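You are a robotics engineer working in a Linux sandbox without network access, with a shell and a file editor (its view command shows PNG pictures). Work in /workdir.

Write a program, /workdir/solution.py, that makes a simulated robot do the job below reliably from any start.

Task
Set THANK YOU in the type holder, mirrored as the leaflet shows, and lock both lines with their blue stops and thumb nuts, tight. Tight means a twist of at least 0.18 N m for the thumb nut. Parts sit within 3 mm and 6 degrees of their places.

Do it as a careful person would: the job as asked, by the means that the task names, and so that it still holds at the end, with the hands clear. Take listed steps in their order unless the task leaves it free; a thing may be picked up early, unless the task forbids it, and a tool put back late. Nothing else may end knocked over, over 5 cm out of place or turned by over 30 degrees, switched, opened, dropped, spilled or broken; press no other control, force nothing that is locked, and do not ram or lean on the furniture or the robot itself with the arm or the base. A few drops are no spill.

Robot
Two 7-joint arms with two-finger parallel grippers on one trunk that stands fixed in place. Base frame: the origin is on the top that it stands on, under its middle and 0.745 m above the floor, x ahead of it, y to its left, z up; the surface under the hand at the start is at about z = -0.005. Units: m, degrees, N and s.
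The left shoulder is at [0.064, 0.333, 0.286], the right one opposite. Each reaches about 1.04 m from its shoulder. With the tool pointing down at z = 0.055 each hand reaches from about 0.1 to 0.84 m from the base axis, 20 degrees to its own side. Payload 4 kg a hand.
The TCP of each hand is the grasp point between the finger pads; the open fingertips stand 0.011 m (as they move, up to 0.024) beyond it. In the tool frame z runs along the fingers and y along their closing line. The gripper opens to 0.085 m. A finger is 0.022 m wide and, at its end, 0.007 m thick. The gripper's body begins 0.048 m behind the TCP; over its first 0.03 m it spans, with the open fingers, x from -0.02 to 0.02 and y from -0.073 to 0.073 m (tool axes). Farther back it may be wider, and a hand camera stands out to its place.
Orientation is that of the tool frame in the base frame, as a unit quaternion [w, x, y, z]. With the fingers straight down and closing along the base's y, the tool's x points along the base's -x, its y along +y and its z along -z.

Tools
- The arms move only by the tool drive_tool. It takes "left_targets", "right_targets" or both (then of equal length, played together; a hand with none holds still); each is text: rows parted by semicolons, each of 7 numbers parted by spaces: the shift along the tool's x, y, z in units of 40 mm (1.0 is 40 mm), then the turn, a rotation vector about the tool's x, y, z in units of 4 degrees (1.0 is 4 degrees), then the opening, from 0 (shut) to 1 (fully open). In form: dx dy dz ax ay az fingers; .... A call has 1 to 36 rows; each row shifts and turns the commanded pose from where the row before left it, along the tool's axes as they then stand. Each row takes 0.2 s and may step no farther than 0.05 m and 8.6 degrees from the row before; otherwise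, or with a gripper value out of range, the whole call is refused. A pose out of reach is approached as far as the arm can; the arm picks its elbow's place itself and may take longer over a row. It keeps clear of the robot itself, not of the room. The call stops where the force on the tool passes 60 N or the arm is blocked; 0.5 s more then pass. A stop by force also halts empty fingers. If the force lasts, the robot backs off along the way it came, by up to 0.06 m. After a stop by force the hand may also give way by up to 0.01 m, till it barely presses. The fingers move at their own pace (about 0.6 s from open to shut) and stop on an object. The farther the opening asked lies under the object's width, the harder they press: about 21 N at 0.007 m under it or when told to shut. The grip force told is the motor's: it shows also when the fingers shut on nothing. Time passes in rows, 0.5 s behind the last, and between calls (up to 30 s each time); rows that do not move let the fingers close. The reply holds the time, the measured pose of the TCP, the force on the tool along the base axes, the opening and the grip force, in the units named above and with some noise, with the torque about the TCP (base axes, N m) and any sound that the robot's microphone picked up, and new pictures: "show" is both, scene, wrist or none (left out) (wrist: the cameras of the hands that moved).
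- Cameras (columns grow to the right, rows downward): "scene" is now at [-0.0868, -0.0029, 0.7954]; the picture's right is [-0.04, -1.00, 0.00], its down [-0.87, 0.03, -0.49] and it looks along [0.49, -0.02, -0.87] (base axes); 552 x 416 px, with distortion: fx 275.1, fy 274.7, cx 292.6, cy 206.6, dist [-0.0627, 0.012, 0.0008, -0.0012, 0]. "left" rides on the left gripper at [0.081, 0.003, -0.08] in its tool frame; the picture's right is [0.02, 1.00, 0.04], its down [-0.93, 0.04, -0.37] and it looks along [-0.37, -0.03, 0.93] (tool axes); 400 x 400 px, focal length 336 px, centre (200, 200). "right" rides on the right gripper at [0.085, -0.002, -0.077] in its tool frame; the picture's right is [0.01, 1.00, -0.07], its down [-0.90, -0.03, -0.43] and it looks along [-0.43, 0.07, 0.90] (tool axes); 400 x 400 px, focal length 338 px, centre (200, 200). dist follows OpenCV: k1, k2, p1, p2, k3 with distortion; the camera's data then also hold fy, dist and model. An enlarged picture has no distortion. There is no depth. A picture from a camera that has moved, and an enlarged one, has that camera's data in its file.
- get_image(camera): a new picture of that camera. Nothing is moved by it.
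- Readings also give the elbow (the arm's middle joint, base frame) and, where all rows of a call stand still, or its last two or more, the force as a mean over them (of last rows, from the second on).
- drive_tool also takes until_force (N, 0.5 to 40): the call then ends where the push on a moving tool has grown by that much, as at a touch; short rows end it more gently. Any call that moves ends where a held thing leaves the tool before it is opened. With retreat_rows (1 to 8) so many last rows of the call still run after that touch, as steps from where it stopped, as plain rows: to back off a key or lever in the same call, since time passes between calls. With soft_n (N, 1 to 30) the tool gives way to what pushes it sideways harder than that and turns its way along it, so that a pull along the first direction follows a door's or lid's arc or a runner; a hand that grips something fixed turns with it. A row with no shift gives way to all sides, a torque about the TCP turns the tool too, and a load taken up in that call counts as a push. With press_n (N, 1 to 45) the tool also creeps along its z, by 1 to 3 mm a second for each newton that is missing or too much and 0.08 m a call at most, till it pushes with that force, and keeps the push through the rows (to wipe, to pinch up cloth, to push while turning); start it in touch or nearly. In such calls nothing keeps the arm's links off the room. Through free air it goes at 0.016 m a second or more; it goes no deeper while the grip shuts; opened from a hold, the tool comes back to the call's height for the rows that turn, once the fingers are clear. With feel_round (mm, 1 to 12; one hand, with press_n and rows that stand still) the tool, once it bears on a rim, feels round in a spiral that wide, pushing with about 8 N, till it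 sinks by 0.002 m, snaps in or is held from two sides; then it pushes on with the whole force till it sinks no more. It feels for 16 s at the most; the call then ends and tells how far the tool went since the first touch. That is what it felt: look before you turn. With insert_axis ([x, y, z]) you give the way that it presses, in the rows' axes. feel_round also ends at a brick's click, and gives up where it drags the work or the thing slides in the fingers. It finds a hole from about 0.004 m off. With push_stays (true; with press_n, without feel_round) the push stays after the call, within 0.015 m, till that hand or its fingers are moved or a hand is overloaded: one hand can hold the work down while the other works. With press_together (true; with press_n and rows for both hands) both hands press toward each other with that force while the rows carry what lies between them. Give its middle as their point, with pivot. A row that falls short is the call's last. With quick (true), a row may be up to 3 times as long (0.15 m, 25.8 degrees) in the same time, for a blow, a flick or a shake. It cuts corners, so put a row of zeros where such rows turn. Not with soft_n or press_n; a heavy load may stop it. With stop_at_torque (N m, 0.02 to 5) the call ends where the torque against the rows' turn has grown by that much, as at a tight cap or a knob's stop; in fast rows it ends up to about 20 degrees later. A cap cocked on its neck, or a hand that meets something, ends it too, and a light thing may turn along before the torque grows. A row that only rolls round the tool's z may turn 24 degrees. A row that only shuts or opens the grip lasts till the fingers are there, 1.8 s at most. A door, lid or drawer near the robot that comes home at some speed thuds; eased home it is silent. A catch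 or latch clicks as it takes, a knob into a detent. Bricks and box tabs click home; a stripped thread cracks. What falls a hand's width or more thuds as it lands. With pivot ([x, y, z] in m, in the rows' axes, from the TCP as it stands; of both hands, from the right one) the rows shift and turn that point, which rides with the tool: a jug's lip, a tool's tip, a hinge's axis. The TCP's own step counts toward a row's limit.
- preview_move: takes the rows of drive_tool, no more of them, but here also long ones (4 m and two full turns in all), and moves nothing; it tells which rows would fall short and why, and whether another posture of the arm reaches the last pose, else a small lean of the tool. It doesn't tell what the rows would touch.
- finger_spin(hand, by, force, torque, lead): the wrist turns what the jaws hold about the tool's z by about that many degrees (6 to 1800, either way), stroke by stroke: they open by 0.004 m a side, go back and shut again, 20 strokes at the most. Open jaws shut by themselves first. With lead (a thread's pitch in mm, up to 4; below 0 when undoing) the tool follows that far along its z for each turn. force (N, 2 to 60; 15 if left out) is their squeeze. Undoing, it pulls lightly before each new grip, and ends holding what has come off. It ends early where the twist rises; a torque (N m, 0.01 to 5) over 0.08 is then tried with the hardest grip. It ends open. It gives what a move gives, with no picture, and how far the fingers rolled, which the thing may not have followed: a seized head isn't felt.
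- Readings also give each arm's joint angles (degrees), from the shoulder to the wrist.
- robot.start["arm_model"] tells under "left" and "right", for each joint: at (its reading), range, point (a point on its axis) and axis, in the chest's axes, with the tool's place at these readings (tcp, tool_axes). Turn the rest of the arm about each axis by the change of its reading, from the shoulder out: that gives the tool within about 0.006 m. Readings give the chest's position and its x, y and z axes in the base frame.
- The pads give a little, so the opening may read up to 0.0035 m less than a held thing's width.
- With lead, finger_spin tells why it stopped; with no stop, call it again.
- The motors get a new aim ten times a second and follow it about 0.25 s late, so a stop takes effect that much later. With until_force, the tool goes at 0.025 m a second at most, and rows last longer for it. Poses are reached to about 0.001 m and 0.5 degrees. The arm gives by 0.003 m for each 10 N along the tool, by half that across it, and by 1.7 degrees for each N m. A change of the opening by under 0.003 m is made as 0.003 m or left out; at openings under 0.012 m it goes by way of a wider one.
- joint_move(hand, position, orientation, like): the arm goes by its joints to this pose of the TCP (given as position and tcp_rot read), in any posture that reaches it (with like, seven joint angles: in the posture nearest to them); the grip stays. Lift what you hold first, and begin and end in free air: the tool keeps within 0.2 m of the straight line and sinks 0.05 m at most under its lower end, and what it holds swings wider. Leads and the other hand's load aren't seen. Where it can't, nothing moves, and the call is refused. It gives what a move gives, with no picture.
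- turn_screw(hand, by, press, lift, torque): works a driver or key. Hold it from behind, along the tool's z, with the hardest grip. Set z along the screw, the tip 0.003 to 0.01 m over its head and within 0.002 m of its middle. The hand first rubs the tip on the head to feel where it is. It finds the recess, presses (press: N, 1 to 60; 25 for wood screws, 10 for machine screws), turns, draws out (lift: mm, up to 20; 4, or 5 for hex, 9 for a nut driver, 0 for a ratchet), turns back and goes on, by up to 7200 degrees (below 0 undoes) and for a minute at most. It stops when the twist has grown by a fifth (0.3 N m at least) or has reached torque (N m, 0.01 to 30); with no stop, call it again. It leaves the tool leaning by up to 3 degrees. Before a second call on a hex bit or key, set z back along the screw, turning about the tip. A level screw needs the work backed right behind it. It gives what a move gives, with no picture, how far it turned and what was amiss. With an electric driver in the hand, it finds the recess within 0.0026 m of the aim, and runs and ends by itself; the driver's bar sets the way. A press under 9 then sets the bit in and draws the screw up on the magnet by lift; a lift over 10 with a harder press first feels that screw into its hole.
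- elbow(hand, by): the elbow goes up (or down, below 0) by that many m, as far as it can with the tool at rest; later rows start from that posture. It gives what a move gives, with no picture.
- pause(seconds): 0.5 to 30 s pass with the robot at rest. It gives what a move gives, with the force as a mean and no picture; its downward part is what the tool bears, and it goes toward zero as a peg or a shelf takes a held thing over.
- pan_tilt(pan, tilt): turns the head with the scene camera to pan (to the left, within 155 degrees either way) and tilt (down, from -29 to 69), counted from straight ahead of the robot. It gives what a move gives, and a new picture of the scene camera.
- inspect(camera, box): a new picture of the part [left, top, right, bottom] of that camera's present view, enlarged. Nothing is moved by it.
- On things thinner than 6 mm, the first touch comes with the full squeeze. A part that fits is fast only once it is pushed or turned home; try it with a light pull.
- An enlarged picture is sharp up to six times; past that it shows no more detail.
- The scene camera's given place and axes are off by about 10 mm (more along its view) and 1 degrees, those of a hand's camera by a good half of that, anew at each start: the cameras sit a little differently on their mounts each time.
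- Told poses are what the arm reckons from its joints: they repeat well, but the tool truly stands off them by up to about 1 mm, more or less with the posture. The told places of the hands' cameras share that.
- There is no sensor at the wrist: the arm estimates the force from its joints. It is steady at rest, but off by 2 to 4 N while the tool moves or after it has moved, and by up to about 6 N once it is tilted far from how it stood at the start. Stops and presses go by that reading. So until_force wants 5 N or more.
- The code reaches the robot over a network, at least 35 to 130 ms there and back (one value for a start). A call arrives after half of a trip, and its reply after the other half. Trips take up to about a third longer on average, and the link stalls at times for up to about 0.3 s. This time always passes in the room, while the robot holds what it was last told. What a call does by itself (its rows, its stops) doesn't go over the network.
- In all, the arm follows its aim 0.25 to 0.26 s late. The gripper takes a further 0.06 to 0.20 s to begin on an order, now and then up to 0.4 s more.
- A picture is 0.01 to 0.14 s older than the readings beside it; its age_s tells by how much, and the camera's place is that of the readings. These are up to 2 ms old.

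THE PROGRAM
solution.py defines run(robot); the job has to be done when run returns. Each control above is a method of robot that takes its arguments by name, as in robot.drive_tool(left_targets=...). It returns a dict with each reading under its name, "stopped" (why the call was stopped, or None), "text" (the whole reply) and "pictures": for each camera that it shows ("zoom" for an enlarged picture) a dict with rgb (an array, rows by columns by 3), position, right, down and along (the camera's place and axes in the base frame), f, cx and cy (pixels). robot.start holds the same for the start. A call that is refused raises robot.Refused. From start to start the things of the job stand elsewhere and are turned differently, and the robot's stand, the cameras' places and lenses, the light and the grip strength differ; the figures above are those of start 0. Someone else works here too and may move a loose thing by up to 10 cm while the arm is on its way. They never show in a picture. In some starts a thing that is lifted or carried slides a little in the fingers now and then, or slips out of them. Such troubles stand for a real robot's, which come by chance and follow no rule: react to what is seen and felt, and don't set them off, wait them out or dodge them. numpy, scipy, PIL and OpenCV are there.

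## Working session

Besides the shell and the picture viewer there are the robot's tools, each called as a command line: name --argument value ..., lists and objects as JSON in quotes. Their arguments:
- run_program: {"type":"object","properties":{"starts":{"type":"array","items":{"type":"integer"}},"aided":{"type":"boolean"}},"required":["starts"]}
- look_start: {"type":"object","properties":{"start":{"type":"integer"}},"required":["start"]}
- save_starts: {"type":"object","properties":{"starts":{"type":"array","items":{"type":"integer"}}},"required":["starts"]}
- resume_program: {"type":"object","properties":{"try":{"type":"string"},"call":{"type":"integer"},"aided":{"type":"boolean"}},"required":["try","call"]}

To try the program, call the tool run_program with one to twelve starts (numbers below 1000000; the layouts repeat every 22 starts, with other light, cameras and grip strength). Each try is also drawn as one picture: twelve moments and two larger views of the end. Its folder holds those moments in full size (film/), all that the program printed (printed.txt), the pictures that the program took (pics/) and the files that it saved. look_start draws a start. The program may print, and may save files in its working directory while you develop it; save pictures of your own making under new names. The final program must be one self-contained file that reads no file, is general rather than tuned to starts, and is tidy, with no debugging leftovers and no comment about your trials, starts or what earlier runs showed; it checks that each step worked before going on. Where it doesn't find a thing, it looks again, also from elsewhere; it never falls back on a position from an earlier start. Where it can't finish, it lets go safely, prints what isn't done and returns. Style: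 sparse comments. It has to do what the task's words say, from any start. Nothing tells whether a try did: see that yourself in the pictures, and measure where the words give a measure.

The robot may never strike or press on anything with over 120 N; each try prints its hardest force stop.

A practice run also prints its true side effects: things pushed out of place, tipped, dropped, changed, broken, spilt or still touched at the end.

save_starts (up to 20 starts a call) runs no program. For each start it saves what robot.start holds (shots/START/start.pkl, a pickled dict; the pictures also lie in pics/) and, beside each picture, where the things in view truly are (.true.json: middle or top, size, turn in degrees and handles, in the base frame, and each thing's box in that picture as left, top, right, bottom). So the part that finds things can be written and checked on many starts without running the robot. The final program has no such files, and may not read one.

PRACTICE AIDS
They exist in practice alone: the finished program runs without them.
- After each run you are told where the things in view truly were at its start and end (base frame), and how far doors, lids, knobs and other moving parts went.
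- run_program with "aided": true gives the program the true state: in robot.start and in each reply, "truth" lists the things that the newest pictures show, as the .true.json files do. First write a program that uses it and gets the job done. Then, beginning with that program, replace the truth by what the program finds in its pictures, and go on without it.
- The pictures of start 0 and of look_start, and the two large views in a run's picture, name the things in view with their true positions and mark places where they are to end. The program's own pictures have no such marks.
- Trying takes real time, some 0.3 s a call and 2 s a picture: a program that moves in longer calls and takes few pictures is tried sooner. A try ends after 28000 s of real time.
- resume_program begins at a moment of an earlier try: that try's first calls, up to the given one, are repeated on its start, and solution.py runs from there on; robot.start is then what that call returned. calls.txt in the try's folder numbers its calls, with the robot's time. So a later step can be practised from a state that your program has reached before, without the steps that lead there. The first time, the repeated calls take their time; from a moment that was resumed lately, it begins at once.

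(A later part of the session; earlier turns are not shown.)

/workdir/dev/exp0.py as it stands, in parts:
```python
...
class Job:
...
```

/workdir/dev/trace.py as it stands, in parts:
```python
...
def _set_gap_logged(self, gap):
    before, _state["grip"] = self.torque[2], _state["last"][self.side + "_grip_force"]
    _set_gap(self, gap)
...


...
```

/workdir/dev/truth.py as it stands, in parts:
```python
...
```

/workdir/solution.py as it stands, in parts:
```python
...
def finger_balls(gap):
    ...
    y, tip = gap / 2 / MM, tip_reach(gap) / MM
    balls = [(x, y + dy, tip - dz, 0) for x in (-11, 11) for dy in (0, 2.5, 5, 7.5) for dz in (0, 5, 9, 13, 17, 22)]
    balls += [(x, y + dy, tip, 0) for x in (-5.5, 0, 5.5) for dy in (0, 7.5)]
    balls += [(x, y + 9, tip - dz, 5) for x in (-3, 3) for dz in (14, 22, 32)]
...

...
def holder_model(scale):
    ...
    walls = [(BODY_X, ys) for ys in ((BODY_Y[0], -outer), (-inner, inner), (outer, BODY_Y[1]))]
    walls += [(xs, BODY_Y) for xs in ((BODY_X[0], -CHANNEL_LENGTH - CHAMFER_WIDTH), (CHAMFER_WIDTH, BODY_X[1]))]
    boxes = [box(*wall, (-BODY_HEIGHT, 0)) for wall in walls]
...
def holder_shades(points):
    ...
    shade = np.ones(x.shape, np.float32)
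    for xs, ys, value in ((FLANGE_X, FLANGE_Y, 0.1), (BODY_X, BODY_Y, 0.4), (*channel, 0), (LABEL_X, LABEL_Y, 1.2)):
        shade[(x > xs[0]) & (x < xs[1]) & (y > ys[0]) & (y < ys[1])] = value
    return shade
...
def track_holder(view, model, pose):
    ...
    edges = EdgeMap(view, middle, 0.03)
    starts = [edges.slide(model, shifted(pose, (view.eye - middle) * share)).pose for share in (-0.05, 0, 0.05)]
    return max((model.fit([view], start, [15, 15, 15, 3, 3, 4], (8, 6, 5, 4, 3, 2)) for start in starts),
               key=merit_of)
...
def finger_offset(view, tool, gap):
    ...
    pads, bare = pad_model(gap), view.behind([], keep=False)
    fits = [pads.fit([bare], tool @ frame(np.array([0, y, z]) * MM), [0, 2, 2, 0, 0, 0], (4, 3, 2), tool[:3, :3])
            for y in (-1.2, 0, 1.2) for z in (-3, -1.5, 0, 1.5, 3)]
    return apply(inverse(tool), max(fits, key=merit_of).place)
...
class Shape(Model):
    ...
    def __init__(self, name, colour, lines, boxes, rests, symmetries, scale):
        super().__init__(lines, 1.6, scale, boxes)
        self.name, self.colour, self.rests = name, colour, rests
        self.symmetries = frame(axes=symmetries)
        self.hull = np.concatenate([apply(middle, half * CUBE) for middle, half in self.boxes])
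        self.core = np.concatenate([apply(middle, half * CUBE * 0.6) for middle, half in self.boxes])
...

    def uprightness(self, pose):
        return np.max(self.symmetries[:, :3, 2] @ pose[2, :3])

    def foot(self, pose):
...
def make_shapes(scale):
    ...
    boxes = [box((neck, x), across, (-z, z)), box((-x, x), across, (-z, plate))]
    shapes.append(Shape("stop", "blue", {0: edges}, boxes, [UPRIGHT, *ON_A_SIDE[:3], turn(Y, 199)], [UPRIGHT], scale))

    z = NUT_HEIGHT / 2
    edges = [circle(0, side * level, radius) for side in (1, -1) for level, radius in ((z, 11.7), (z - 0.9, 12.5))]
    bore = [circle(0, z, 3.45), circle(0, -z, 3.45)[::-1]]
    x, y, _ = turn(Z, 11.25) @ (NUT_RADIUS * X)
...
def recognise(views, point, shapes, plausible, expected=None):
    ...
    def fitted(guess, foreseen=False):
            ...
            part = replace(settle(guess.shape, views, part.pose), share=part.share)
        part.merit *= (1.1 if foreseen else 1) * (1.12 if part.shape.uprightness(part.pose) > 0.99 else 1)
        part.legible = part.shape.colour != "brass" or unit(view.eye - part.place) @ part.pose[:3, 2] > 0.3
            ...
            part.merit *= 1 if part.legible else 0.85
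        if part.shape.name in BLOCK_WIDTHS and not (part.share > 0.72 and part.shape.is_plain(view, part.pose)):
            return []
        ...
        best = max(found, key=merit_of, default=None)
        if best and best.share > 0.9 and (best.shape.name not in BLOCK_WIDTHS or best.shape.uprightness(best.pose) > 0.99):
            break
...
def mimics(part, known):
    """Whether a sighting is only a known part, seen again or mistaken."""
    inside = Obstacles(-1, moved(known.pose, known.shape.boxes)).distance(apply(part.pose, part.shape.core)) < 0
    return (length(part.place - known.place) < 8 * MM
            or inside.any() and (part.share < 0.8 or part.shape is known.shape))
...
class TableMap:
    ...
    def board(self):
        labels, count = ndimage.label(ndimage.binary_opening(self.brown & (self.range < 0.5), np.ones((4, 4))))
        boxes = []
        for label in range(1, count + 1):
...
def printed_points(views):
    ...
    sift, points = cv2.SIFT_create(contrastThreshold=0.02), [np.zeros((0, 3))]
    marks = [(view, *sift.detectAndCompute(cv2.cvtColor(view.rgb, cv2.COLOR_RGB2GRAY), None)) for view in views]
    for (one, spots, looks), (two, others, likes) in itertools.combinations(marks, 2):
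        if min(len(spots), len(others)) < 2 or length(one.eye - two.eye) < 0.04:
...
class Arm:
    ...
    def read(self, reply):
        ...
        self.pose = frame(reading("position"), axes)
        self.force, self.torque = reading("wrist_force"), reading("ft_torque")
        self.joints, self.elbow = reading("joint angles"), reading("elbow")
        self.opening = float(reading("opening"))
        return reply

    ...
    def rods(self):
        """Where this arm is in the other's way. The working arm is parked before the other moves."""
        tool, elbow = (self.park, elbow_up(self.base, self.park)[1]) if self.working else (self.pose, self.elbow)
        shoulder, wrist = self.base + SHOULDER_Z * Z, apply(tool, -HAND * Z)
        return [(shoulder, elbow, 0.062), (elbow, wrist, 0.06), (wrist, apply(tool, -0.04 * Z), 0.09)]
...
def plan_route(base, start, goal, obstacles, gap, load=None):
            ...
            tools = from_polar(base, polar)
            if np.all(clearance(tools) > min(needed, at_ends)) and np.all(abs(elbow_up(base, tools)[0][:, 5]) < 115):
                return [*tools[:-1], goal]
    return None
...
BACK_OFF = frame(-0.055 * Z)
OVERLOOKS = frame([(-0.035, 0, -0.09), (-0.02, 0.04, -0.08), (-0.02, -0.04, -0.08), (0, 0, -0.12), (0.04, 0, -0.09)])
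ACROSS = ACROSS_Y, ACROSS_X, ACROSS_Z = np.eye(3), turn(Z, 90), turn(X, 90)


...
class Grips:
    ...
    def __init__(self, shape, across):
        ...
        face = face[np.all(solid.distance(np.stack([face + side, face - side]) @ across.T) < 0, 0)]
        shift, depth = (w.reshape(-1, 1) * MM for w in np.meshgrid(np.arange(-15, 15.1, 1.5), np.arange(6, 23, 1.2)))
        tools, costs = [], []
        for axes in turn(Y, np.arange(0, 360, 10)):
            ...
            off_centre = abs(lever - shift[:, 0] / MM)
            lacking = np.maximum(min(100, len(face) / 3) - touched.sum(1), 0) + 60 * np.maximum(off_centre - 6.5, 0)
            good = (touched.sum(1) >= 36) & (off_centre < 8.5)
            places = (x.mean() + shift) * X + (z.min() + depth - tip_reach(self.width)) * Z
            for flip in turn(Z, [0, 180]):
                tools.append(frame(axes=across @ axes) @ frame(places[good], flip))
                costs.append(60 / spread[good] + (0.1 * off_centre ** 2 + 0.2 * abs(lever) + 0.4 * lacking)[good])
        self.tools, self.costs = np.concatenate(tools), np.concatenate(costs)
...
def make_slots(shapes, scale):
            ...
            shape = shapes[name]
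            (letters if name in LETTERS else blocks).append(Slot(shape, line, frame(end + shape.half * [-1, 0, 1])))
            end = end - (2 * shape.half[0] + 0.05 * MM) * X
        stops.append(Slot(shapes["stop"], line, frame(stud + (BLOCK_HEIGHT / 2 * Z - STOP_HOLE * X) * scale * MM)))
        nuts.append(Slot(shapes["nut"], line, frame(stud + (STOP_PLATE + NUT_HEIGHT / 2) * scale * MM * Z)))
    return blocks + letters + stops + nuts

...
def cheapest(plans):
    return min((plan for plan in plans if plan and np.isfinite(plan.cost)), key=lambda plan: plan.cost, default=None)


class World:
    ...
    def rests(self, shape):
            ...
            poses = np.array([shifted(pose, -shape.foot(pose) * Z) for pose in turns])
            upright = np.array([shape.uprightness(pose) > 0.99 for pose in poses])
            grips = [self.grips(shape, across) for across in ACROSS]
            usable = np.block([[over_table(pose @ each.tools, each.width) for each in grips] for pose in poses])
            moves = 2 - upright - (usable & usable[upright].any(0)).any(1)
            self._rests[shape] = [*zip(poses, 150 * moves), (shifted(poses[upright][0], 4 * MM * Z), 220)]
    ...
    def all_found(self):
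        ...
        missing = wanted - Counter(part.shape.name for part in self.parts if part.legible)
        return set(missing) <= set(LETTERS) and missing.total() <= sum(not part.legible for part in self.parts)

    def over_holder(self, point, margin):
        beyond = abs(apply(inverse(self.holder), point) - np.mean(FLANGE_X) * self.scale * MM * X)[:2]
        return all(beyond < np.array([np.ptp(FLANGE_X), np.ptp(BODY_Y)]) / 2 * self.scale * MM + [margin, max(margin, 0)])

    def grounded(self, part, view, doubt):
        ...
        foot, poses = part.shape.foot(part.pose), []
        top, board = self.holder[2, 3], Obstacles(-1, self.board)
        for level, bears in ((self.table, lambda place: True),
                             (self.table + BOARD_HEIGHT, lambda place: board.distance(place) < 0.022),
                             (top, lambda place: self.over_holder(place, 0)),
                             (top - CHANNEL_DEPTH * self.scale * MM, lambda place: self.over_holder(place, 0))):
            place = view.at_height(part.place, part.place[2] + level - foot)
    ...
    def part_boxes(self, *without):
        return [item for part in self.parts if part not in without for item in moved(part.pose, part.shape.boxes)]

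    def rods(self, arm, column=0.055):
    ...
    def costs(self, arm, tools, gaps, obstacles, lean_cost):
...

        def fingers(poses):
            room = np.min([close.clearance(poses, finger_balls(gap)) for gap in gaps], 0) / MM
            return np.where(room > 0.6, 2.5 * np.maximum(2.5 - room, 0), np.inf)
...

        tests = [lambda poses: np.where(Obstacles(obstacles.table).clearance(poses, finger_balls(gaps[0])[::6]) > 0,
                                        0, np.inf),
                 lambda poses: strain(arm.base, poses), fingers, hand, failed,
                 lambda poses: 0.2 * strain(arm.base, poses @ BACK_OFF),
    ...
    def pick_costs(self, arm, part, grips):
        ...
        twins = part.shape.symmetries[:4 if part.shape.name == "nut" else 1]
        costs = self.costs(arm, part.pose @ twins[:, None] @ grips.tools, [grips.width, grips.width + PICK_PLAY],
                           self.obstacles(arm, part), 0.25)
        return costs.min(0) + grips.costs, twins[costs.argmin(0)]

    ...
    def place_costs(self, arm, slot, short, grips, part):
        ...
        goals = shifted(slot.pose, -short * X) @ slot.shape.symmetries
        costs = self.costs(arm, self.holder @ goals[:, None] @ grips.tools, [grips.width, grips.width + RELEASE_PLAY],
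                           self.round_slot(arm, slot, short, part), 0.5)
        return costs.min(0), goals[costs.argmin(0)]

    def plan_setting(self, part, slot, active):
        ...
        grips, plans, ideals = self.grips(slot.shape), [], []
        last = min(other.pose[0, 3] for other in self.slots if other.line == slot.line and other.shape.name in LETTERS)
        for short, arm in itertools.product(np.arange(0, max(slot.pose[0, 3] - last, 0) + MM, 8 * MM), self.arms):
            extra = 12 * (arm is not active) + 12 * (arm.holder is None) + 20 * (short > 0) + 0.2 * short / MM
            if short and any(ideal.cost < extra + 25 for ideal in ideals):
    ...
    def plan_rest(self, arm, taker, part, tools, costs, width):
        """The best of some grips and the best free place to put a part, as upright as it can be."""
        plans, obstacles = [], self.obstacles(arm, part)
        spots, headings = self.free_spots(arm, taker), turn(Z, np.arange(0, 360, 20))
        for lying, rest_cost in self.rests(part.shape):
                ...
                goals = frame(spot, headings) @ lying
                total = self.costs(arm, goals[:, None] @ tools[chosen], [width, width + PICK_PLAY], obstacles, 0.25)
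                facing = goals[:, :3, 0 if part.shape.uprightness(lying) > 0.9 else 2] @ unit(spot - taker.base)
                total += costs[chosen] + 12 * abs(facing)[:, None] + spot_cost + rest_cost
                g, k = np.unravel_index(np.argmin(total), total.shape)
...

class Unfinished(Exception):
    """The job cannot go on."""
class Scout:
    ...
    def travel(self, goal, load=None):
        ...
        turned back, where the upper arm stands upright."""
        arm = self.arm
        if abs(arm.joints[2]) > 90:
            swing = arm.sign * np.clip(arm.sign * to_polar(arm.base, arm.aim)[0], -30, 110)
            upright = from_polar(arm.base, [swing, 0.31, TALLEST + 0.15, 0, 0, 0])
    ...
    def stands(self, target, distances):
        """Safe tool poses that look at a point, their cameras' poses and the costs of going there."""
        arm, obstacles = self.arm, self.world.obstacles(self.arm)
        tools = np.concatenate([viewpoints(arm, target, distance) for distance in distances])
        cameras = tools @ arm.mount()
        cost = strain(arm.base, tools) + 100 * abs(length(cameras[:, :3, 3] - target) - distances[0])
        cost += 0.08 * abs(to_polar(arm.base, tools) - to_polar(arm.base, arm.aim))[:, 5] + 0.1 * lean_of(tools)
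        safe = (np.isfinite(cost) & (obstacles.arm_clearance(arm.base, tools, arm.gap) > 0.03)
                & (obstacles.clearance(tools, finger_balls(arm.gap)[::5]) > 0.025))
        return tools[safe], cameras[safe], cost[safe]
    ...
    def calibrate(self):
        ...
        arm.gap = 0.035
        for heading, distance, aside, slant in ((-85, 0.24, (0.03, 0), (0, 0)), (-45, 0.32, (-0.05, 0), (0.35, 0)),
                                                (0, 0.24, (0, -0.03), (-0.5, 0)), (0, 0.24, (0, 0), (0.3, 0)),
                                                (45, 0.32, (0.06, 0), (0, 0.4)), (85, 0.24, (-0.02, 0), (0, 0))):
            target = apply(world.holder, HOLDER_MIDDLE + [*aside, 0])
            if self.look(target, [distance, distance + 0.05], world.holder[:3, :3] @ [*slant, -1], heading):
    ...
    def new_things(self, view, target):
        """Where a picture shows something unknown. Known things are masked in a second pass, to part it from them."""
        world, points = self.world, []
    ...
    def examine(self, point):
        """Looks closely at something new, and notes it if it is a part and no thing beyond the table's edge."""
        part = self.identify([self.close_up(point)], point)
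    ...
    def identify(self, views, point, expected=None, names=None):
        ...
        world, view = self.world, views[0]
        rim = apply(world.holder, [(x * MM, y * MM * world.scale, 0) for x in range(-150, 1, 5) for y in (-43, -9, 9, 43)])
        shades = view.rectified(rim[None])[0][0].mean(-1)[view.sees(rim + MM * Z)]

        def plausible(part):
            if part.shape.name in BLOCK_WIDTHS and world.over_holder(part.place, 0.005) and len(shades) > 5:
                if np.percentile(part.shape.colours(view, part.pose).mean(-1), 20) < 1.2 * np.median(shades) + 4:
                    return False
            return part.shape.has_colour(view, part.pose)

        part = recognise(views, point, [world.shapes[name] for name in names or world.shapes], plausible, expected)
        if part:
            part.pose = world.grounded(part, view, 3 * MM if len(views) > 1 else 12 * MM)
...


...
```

View /workdir/dev/a.png

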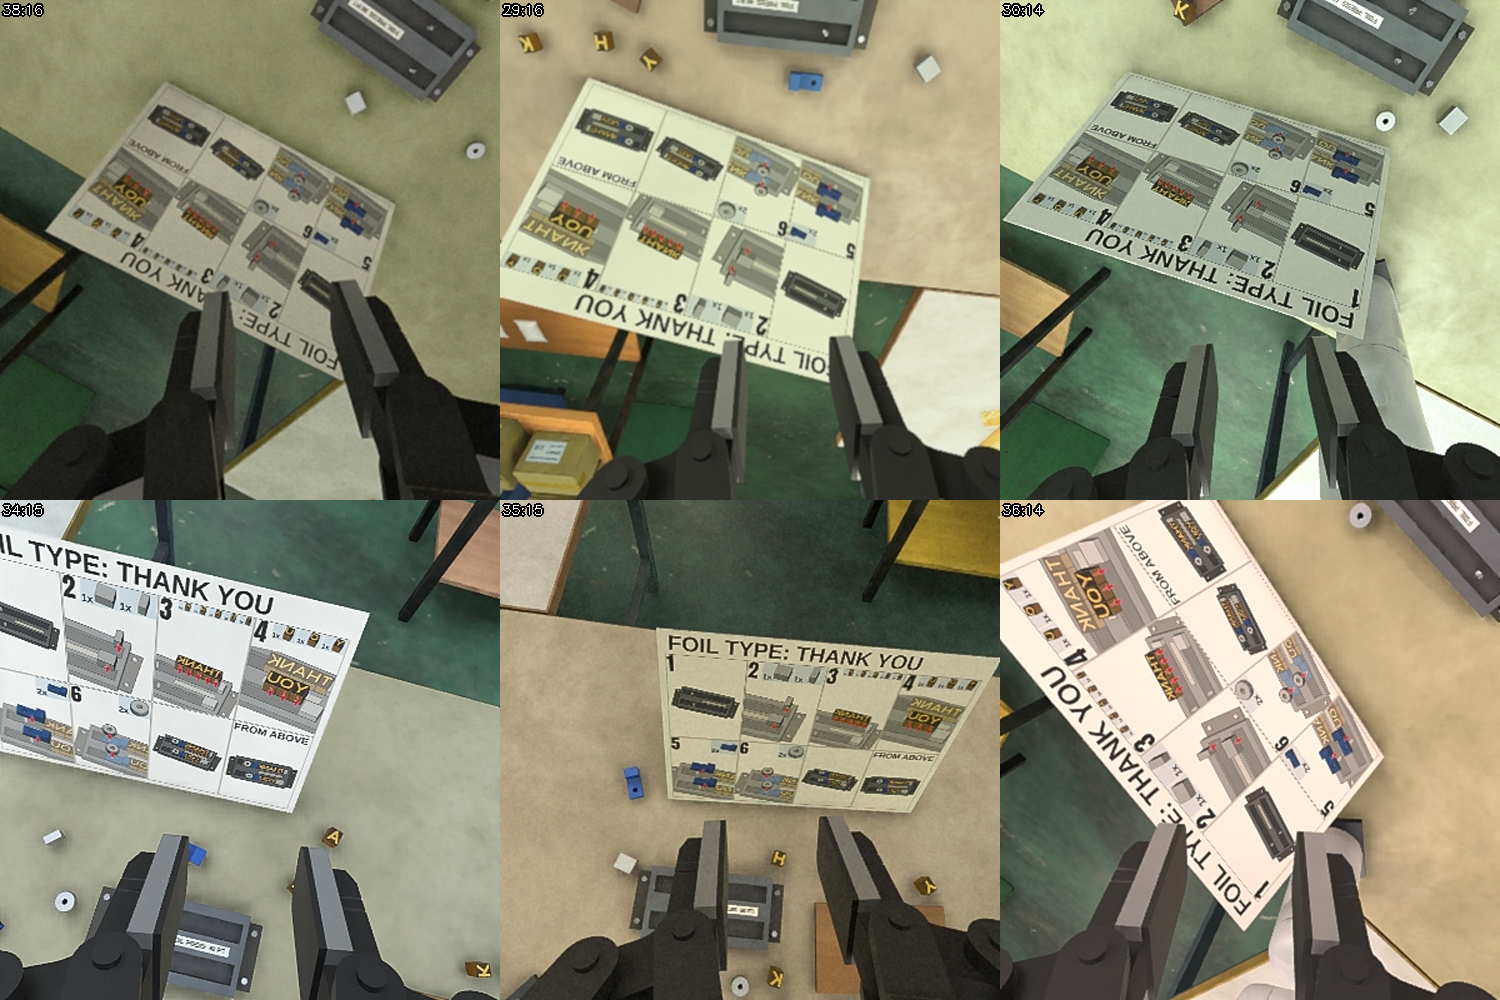

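```bash
cd /workdir && cp -r dev/src dev/src_028 && cat > dev/e.py <<'EOF'
from ed import *
S=[
('''    balls = [(x, y + dy, tip - dz, 0) for x in (-11, 11) for dy in (0, 2.5, 5, 7.5) for dz in (0, 5, 9, 13, 17, 22)]''',
 '''    balls = [(x, y + dy, tip - dz, 0)
             for x in (-11, 11) for dy in (0, 2.5, 5, 7.5) for dz in (0, 5, 9, 13, 17, 22)]'''),
('''    walls += [(xs, BODY_Y) for xs in ((BODY_X[0], -CHANNEL_LENGTH - CHAMFER_WIDTH), (CHAMFER_WIDTH, BODY_X[1]))]''',
 '''    walls += [((BODY_X[0], -CHANNEL_LENGTH - CHAMFER_WIDTH), BODY_Y), ((CHAMFER_WIDTH, BODY_X[1]), BODY_Y)]'''),
('''(BODY_X, BODY_Y, 0.4), (*channel, 0), (LABEL_X''','''(BODY_X, BODY_Y, 0.4),
                          (*channel, 0), (LABEL_X'''),
('''(view.eye - middle) * share)).pose for share in''','''(view.eye - middle) * share)).pose
              for share in'''),
('''    fits = [pads.fit([bare], tool @ frame(np.array([0, y, z]) * MM), [0, 2, 2, 0, 0, 0], (4, 3, 2), tool[:3, :3])
            for y in (-1.2, 0, 1.2) for z in (-3, -1.5, 0, 1.5, 3)]''',
 '''    starts = [tool @ frame([0, y * MM, z * MM]) for y in (-1.2, 0, 1.2) for z in (-3, -1.5, 0, 1.5, 3)]
    fits = [pads.fit([bare], start, [0, 2, 2, 0, 0, 0], (4, 3, 2), tool[:3, :3]) for start in starts]'''),
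('''    shapes.append(Shape("stop", "blue", {0: edges}, boxes, [UPRIGHT, *ON_A_SIDE[:3], turn(Y, 199)], [UPRIGHT], scale))''',
 '''    rests = [UPRIGHT, *ON_A_SIDE[:3], turn(Y, 199)]
    shapes.append(Shape("stop", "blue", {0: edges}, boxes, rests, [UPRIGHT], scale))'''),
('''radius) for side in (1, -1) for level, radius in''','''radius)
             for side in (1, -1) for level, radius in'''),
('''        if part.shape.name in BLOCK_WIDTHS and not (part.share > 0.72 and part.shape.is_plain(view, part.pose)):''',
 '''        if part.shape.is_block and not (part.share > 0.72 and part.shape.is_plain(view, part.pose)):'''),
('''        if best and best.share > 0.9 and (best.shape.name not in BLOCK_WIDTHS or best.shape.uprightness(best.pose) > 0.99):''',
 '''        if best and best.share > 0.9 and (best.shape.is_upright(best.pose) or not best.shape.is_block):'''),
('''(1.12 if part.shape.uprightness(part.pose) > 0.99 else 1)''','''(1.12 if part.shape.is_upright(part.pose) else 1)'''),
('''np.array([shape.uprightness(pose) > 0.99 for pose in poses])''','''np.array([shape.is_upright(pose) for pose in poses])'''),
('''    def uprightness(self, pose):
        return np.max(self.symmetries[:, :3, 2] @ pose[2, :3])
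''','''    def is_upright(self, pose):
        return np.max(self.symmetries[:, :3, 2] @ pose[2, :3]) > 0.99
'''),
('''        self.name, self.colour, self.rests = name, colour, rests
''','''        self.name, self.colour, self.rests = name, colour, rests
        self.is_block = name in BLOCK_WIDTHS
'''),
('''    inside = Obstacles(-1, moved(known.pose, known.shape.boxes)).distance(apply(part.pose, part.shape.core)) < 0
''','''    solid = Obstacles(-1, moved(known.pose, known.shape.boxes))
    inside = solid.distance(apply(part.pose, part.shape.core)) < 0
'''),
('''        labels, count = ndimage.label(ndimage.binary_opening(self.brown & (self.range < 0.5), np.ones((4, 4))))
''','''        patches = ndimage.binary_opening(self.brown & (self.range < 0.5), np.ones((4, 4)))
        labels, count = ndimage.label(patches)
'''),
('''cv2.COLOR_RGB2GRAY), None)) for view in views]''','''cv2.COLOR_RGB2GRAY), None))
             for view in views]'''),
('''        tool, elbow = (self.park, elbow_up(self.base, self.park)[1]) if self.working else (self.pose, self.elbow)
''','''        tool = self.park if self.working else self.pose
        elbow = elbow_up(self.base, tool)[1] if self.working else self.elbow
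'''),
('''            if np.all(clearance(tools) > min(needed, at_ends)) and np.all(abs(elbow_up(base, tools)[0][:, 5]) < 115):
''','''            flex = abs(elbow_up(base, tools)[0][:, 5])
            if flex.max() < 115 and clearance(tools).min() > min(needed, at_ends):
'''),
('''(-0.02, -0.04, -0.08), (0, 0, -0.12)''','''(-0.02, -0.04, -0.08),
                   (0, 0, -0.12)'''),
('''        shift, depth = (w.reshape(-1, 1) * MM for w in np.meshgrid(np.arange(-15, 15.1, 1.5), np.arange(6, 23, 1.2)))
''','''        grid = np.meshgrid(np.arange(-15, 15.1, 1.5), np.arange(6, 23, 1.2))
        shift, depth = np.reshape(grid, (2, -1, 1)) * MM
'''),
('''            lacking = np.maximum(min(100, len(face) / 3) - touched.sum(1), 0) + 60 * np.maximum(off_centre - 6.5, 0)
''','''            lacking = np.maximum(min(100, len(face) / 3) - touched.sum(1), 0)
            cost = 0.1 * off_centre ** 2 + 24 * np.maximum(off_centre - 6.5, 0)
            cost += 0.2 * abs(lever) + 0.4 * lacking
'''),
('''60 / spread[good] + (0.1 * off_centre ** 2 + 0.2 * abs(lever) + 0.4 * lacking)[good])''','''60 / spread[good] + cost[good])'''),
('''(letters if name in LETTERS else blocks).append(Slot(shape, line, frame(end + shape.half * [-1, 0, 1])))''',
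 '''slot = Slot(shape, line, frame(end + shape.half * [-1, 0, 1]))
            (blocks if shape.is_block else letters).append(slot)'''),
('''        stops.append(Slot(shapes["stop"], line, frame(stud + (BLOCK_HEIGHT / 2 * Z - STOP_HOLE * X) * scale * MM)))
        nuts.append(Slot(shapes["nut"], line, frame(stud + (STOP_PLATE + NUT_HEIGHT / 2) * scale * MM * Z)))
''','''        stop, nut = BLOCK_HEIGHT / 2 * Z - STOP_HOLE * X, (STOP_PLATE + NUT_HEIGHT / 2) * Z
        stops.append(Slot(shapes["stop"], line, frame(stud + stop * scale * MM)))
        nuts.append(Slot(shapes["nut"], line, frame(stud + nut * scale * MM)))
'''),
('''    return min((plan for plan in plans if plan and np.isfinite(plan.cost)), key=lambda plan: plan.cost, default=None)
''','''    possible = (plan for plan in plans if plan and np.isfinite(plan.cost))
    return min(possible, key=lambda plan: plan.cost, default=None)
'''),
('''for each in grips] for pose in poses])''','''for each in grips]
                               for pose in poses])'''),
('''        return set(missing) <= set(LETTERS) and missing.total() <= sum(not part.legible for part in self.parts)
''','''        unread = sum(not part.legible for part in self.parts)
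        return set(missing) <= set(LETTERS) and missing.total() <= unread
'''),
('''        beyond = abs(apply(inverse(self.holder), point) - np.mean(FLANGE_X) * self.scale * MM * X)[:2]
        return all(beyond < np.array([np.ptp(FLANGE_X), np.ptp(BODY_Y)]) / 2 * self.scale * MM + [margin, max(margin, 0)])
''','''        bounds = np.array([FLANGE_X, BODY_Y]) * self.scale * MM
        offset = apply(inverse(self.holder), point)[:2] - bounds.mean(1)
        return all(abs(offset) < np.ptp(bounds, axis=1) / 2 + [margin, max(margin, 0)])
'''),
('''        top, board = self.holder[2, 3], Obstacles(-1, self.board)
''','''        top, board = self.holder[2, 3], Obstacles(-1, self.board)
        channel = top - CHANNEL_DEPTH * self.scale * MM
'''),
('''(top - CHANNEL_DEPTH * self.scale * MM, lambda place''','''(channel, lambda place'''),
('''if part not in without for item in moved(''','''if part not in without
                for item in moved('''),
('''        def fingers(poses):
            room = np.min(''','''        def table(poses):
            room = Obstacles(obstacles.table).clearance(poses, finger_balls(gaps[0])[::6])
            return np.where(room > 0, 0, np.inf)

        def fingers(poses):
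            room = np.min('''),
('''        tests = [lambda poses: np.where(Obstacles(obstacles.table).clearance(poses, finger_balls(gaps[0])[::6]) > 0,
                                        0, np.inf),
                 lambda poses: strain(arm.base, poses), fingers''','''        tests = [table, lambda poses: strain(arm.base, poses), fingers'''),
('''        costs = self.costs(arm, part.pose @ twins[:, None] @ grips.tools, [grips.width, grips.width + PICK_PLAY],
                           self.obstacles(arm, part), 0.25)
''','''        tools, gaps = part.pose @ twins[:, None] @ grips.tools, [grips.width, grips.width + PICK_PLAY]
        costs = self.costs(arm, tools, gaps, self.obstacles(arm, part), 0.25)
'''),
('''        costs = self.costs(arm, self.holder @ goals[:, None] @ grips.tools, [grips.width, grips.width + RELEASE_PLAY],
                           self.round_slot(arm, slot, short, part), 0.5)
''','''        tools, gaps = self.holder @ goals[:, None] @ grips.tools, [grips.width, grips.width + RELEASE_PLAY]
        costs = self.costs(arm, tools, gaps, self.round_slot(arm, slot, short, part), 0.5)
'''),
('''        last = min(other.pose[0, 3] for other in self.slots if other.line == slot.line and other.shape.name in LETTERS)
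        for short, arm in itertools.product(np.arange(0, max(slot.pose[0, 3] - last, 0) + MM, 8 * MM), self.arms):
''','''        last = next(other for other in self.slots if other.shape.name == LINES[slot.line][-1])
        shorts = np.arange(0, max(slot.pose[0, 3] - last.pose[0, 3], 0) + MM, 8 * MM)
        for short, arm in itertools.product(shorts, self.arms):
'''),
('''                total = self.costs(arm, goals[:, None] @ tools[chosen], [width, width + PICK_PLAY], obstacles, 0.25)
                facing = goals[:, :3, 0 if part.shape.uprightness(lying) > 0.9 else 2] @ unit(spot - taker.base)
''','''                total = self.costs(arm, goals[:, None] @ tools[chosen], gaps, obstacles, 0.25)
                facing = goals[:, :3, 0 if part.shape.is_upright(lying) else 2] @ unit(spot - taker.base)
'''),
('''        plans, obstacles = [], self.obstacles(arm, part)
''','''        plans, obstacles, gaps = [], self.obstacles(arm, part), [width, width + PICK_PLAY]
'''),
('''        arm = self.arm
        route = plan_route(arm.base, arm.aim, goal, self.world.obstacles(arm), max(arm.gap, arm.opening), load)
''','''        arm, obstacles = self.arm, self.world.obstacles(self.arm)
        route = plan_route(arm.base, arm.aim, goal, obstacles, max(arm.gap, arm.opening), load)
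'''),
('''to_polar(arm.base, arm.aim))[:, 5] + 0.1 * lean_of(tools)
''','''to_polar(arm.base, arm.aim))[:, 5]
        cost += 0.1 * lean_of(tools)
'''),
('''        for heading, distance, aside, slant in ((-85, 0.24, (0.03, 0), (0, 0)), (-45, 0.32, (-0.05, 0), (0.35, 0)),
                                                (0, 0.24, (0, -0.03), (-0.5, 0)), (0, 0.24, (0, 0), (0.3, 0)),
                                                (45, 0.32, (0.06, 0), (0, 0.4)), (85, 0.24, (-0.02, 0), (0, 0))):
''','''        for heading, distance, aside, slant in CALIBRATION_VIEWS:
'''),
('''class Unfinished(Exception):''','''CALIBRATION_VIEWS = [(-85, 0.24, (0.03, 0), (0, 0)), (-45, 0.32, (-0.05, 0), (0.35, 0)),
                     (0, 0.24, (0, -0.03), (-0.5, 0)), (0, 0.24, (0, 0), (0.3, 0)),
                     (45, 0.32, (0.06, 0), (0, 0.4)), (85, 0.24, (-0.02, 0), (0, 0))]


class Unfinished(Exception):'''),
('''"""Where a picture shows something unknown. Known things are masked in a second pass, to part it from them."""''',
 '''"""Where a picture shows something unknown; a second pass masks the known things next to it."""'''),
('''"""Looks closely at something new, and notes it if it is a part and no thing beyond the table's edge."""''',
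 '''"""Looks closely at something new, and notes it if it is a part that lies on the table."""'''),
('''        rim = apply(world.holder, [(x * MM, y * MM * world.scale, 0) for x in range(-150, 1, 5) for y in (-43, -9, 9, 43)])
''','''        rim = apply(world.holder, [(x * MM, y * MM * world.scale, 0)
                                   for x in range(-150, 1, 5) for y in (-43, -9, 9, 43)])
'''),
('''            if part.shape.name in BLOCK_WIDTHS and world.over_holder(part.place, 0.005) and len(shades) > 5:
                if np.percentile(part.shape.colours(view, part.pose).mean(-1), 20) < 1.2 * np.median(shades) + 4:
''','''            if part.shape.is_block and world.over_holder(part.place, 0.005) and len(shades) > 5:
                shade = np.percentile(part.shape.colours(view, part.pose).mean(-1), 20)
                if shade < 1.2 * np.median(shades) + 4:
'''),
('''        part = recognise(views, point, [world.shapes[name] for name in names or world.shapes], plausible, expected)
''','''        shapes = [world.shapes[name] for name in names or world.shapes]
        part = recognise(views, point, shapes, plausible, expected)
'''),
('''        for point in sorted(points, key=lambda point: length(point - near)):
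            views = [self.close_up(point, 0.06).behind(world.part_boxes()) for slant in (-0.3, 0.3)
                     if not found() and self.look(point, [0.22, 0.26], world.holder[:3, :3] @ [slant / 2, slant, -1])]
''','''        directions = [world.holder[:3, :3] @ [slant / 2, slant, -1] for slant in (-0.3, 0.3)]
        for point in sorted(points, key=lambda point: length(point - near)):
            views = [self.close_up(point, 0.06).behind(world.part_boxes()) for direction in directions
                     if not found() and self.look(point, [0.22, 0.26], direction)]
'''),
('''            yield self.survey(found, self.likely_cells(1) * (length(world.map.cells - last_seen) < 0.16), 0.36)
''','''            nearby = length(world.map.cells - last_seen) < 0.16
            yield self.survey(found, self.likely_cells(1) * nearby, 0.36)
'''),
('''        holder = self.arm.holder
        fits = [self.world.holder_model.fit([view], holder''','''        holder, model = self.arm.holder, self.world.holder_model
        fits = [model.fit([view], holder'''),
('''        found = max((slot.shape.fit(views, start, [2, 2, 0.1, 0.2, 0.2, 4]) for start in starts), key=merit_of)
''','''        fits = [slot.shape.fit(views, start, [2, 2, 0.1, 0.2, 0.2, 4]) for start in starts]
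        found = max(fits, key=merit_of)
'''),
('''TRIALS = np.array([(0, 0, 0), (-1.2, 0, 0), (1.2, 0, 0), (0, 1, 0), (0, -1, 0), (-2.3, 0, 0), (2.3, 0, 0)]) * MM
''','''OFFSETS = np.array([0 * X, -1.2 * X, 1.2 * X, Y, -Y, -2.3 * X, 2.3 * X]) * MM
'''),
('for trial in TRIALS:','for offset in OFFSETS:'),('shifted(gap, trial)','shifted(gap, offset)'),
('''        later = [other for other in world.filled(slot.line) if world.slots.index(other) > world.slots.index(slot)]
''','''        later = [other for other in world.slots[world.slots.index(slot):] if other in world.filled(slot.line)]
'''),
('''        arm, plan = self.arm, self.plan
        rest = self.world.plan_rest(arm, plan.taker or arm, self.held''','''        plan, taker = self.plan, self.plan.taker or self.arm
        rest = self.world.plan_rest(self.arm, taker, self.held'''),
('''        stalled = arm.drive(arc(end, THREAD_PITCH * MM * (start - end) / 360), swing=swing, touching=True, **options)
''','''        lead = THREAD_PITCH * MM * (start - end) / 360
        stalled = arm.drive(arc(end, lead), swing=swing, touching=True, **options)
'''),
('''        self.force, self.torque = reading("wrist_force"), reading("ft_torque")
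        self.joints, self.elbow = reading("joint angles"), reading("elbow")
        self.opening = float(reading("opening"))
''','''        self.joints, self.elbow = reading("joint angles"), reading("elbow")
        self.force, self.opening = reading("wrist_force"), float(reading("opening"))
'''),
('''ACROSS = ACROSS_Y, ACROSS_X, ACROSS_Z = np.eye(3), turn(Z, 90), turn(X, 90)
''','''ACROSS_Y = np.eye(3)
ACROSS = ACROSS_Y, turn(Z, 90), turn(X, 90)
'''),
('''    except (Unfinished, Setback, robot.Refused) as reason:''','''    except Exception as reason:'''),
]
for a,b in S: sub(a,b)
EOF
python3 dev/e.py && cat > dev/build.sh <<'EOF'
#!/bin/sh
cd /workdir
python3 - <<'PY'
import glob,re
s='\n\n\n'.join(open(f).read().strip('\n') for f in sorted(glob.glob('dev/src/[a-j]_*.py')))+'\n'
open('solution.py','w').write(re.sub(r'\n{4,}','\n\n\n',s))
PY
[ "$1" = clean ] || cat dev/trace.py "$@" >> solution.py
python3 -m py_compile solution.py
EOF
python3 - <<'EOF'
p='/workdir/dev/trace.py';s=open(p).read()
s=s.replace('self.torque[2]','_state["last"][self.side + "_ft_torque"][2]')
open(p,'w').write(s)
EOF
dev/build.sh clean && awk 'length>110{print FNR": "$0}' solution.py; grep -n 'uprightness\|trial\| $' solution.py; wc -l solution.py; grep -c '#' solution.py; OMP_NUM_THREADS=1 timeout 500 python3 dev/t11.py 0 11
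```

```text
1404:                 plans.append(self.plan_rest(arm, taker, part, (twins @ grips.tools)[good], pick[good], grips.width))
2194 solution.py
19
0: sh~l(10,10)l lol Tl Hl Al Nl Kl Yl Ol Ul stl st!!NONE nul[l0 78 v38] nul[l0 78 v38] 184s
11: sh~r(40,40)r lor(20,20) Tr Hr(10,10) Ar(10,10) Nl(10,10) Kr(10,10) Yr(10,10) Or(10,10) Ur(20,20) st~r(40,40)r(20,20) st~r(30,30)r(20,20) nul[l0 84 v39] nur(20,20)[r30 78 v65] 82s
```

```bash
cd /workdir && cat > dev/e.py <<'EOF'
from ed import *
sub('''                plans.append(self.plan_rest(arm, taker, part, (twins @ grips.tools)[good], pick[good], grips.width))
''','''                tools = (twins @ grips.tools)[good]
                plans.append(self.plan_rest(arm, taker, part, tools, pick[good], grips.width))
''')
EOF
python3 dev/e.py && dev/build.sh && cat > dev/t32.py <<'EOF'
exec(open('/workdir/dev/t11.py').read().split("def sim")[0])
J,w,H=setup(0)
for p in w.parts:
    if p.shape.name=='stop': print(p.place,bearing(p.pose[:3,0]),[ (q.shape.name,q.place) for q in w.parts if 0<length(q.place-p.place)<.06],Obstacles(-1,w.leaflet).distance(p.place),len(w.leaflet))
print(H[:3,3])
EOF
python3 dev/t32.py; sed -n '116,120p' runs/028_start33/calls.txt | cut -c1-220
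```

```text
[ 0.206  -0.115   0.0046] -133.0 [] 0.20032601133978822 2
[0.224  0.013  0.0046] 119.99999999999999 [] 0.07988653785260233 2
[0.3825 0.1028 0.0135]
116 249.7 s drive_tool
117 251.6 s drive_tool
118 252.6 s drive_tool
119 254.0 s drive_tool
120 256.5 s drive_tool
```

```bash
cd /workdir && cat >> dev/t32.py <<'EOF'
for p in w.parts:
    if p.shape.name=='stop':
        for slot in w.slots[10:12]:
            a,b=w.plan_setting(p,slot,J.arm);print(slot,a and a.cost,b and b.cost)
        print([(a.side,w.pick_costs(a,p,w.grips(p.shape))[0].min()) for a in w.arms], w.table, p.shape.foot(p.pose))
print([(q.shape.name,np.round(q.place,3)) for q in w.parts])
EOF
OMP_NUM_THREADS=1 python3 dev/t32.py | cut -c1-900
```

```text
[ 0.206  -0.115   0.0046] -133.0 [] 0.20032601133978822 2
[0.224  0.013  0.0046] 119.99999999999999 [] 0.07988653785260233 2
[0.3825 0.1028 0.0135]
the stop of line 1 15.962776648059329 15.962776648059329
the stop of line 2 15.962776648059329 15.962776648059329
[('left', np.float64(8.523010721735005)), ('right', np.float64(10.172923508000782))] -0.005 -0.005
the stop of line 1 None 15.962776648059329
the stop of line 2 None 15.962776648059329
[('left', np.float64(inf)), ('right', np.float64(inf))] -0.005 -0.005
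[('stop', array([ 0.206, -0.115,  0.005])), ('stop', array([0.224, 0.013, 0.005])), ('A', array([ 0.563, -0.002,  0.006])), ('H', array([0.363, 0.185, 0.006])), ('K', array([ 0.51 , -0.049,  0.006])), ('N', array([0.625, 0.111, 0.006])), ('O', array([0.45 , 0.231, 0.006])), ('T', array([0.449, 0.152, 0.014])), ('U', array([0.526, 0.27 , 0.006])), ('Y', array([ 0.414, -0.128,  0.006])), ('long spacing block', array([ 0.3  , -0.238,  0.005])), ('short spacing block', array([ 0.131, -0.263,  0.005])), ('nut', array([0.289, 0.127, 0.001])), ('nut', array([ 0.423, -0.073,  0.001]))]
```

```bash
cd /workdir && cat > dev/t33.py <<'EOF'
exec(open('/workdir/dev/t11.py').read().split("def sim")[0])
for l in range(22):
    S={}
    for k in range(l,85,22):
        try:
            for t in truth(k):
                if t['name']=='leaflet': S.setdefault((*np.round(t['centre'][:2],2).tolist(),t['yaw']),set()).add(k)
        except Exception as e: pass
    if len(S)>1: print(l,S)
EOF
python3 dev/t33.py; ls start0/pics
```

```text
4 {(0.51, -0.16, -37.0): {48, 26, 4}, (0.51, -0.17, -37.0): {70}}
14 {(0.35, 0.42, 27.0): {14}, (0.35, 0.42, 28.0): {58, 36}}
000_left.json
000_left.png
000_right.json
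000_right.png
000_scene.json
000_scene.png
```

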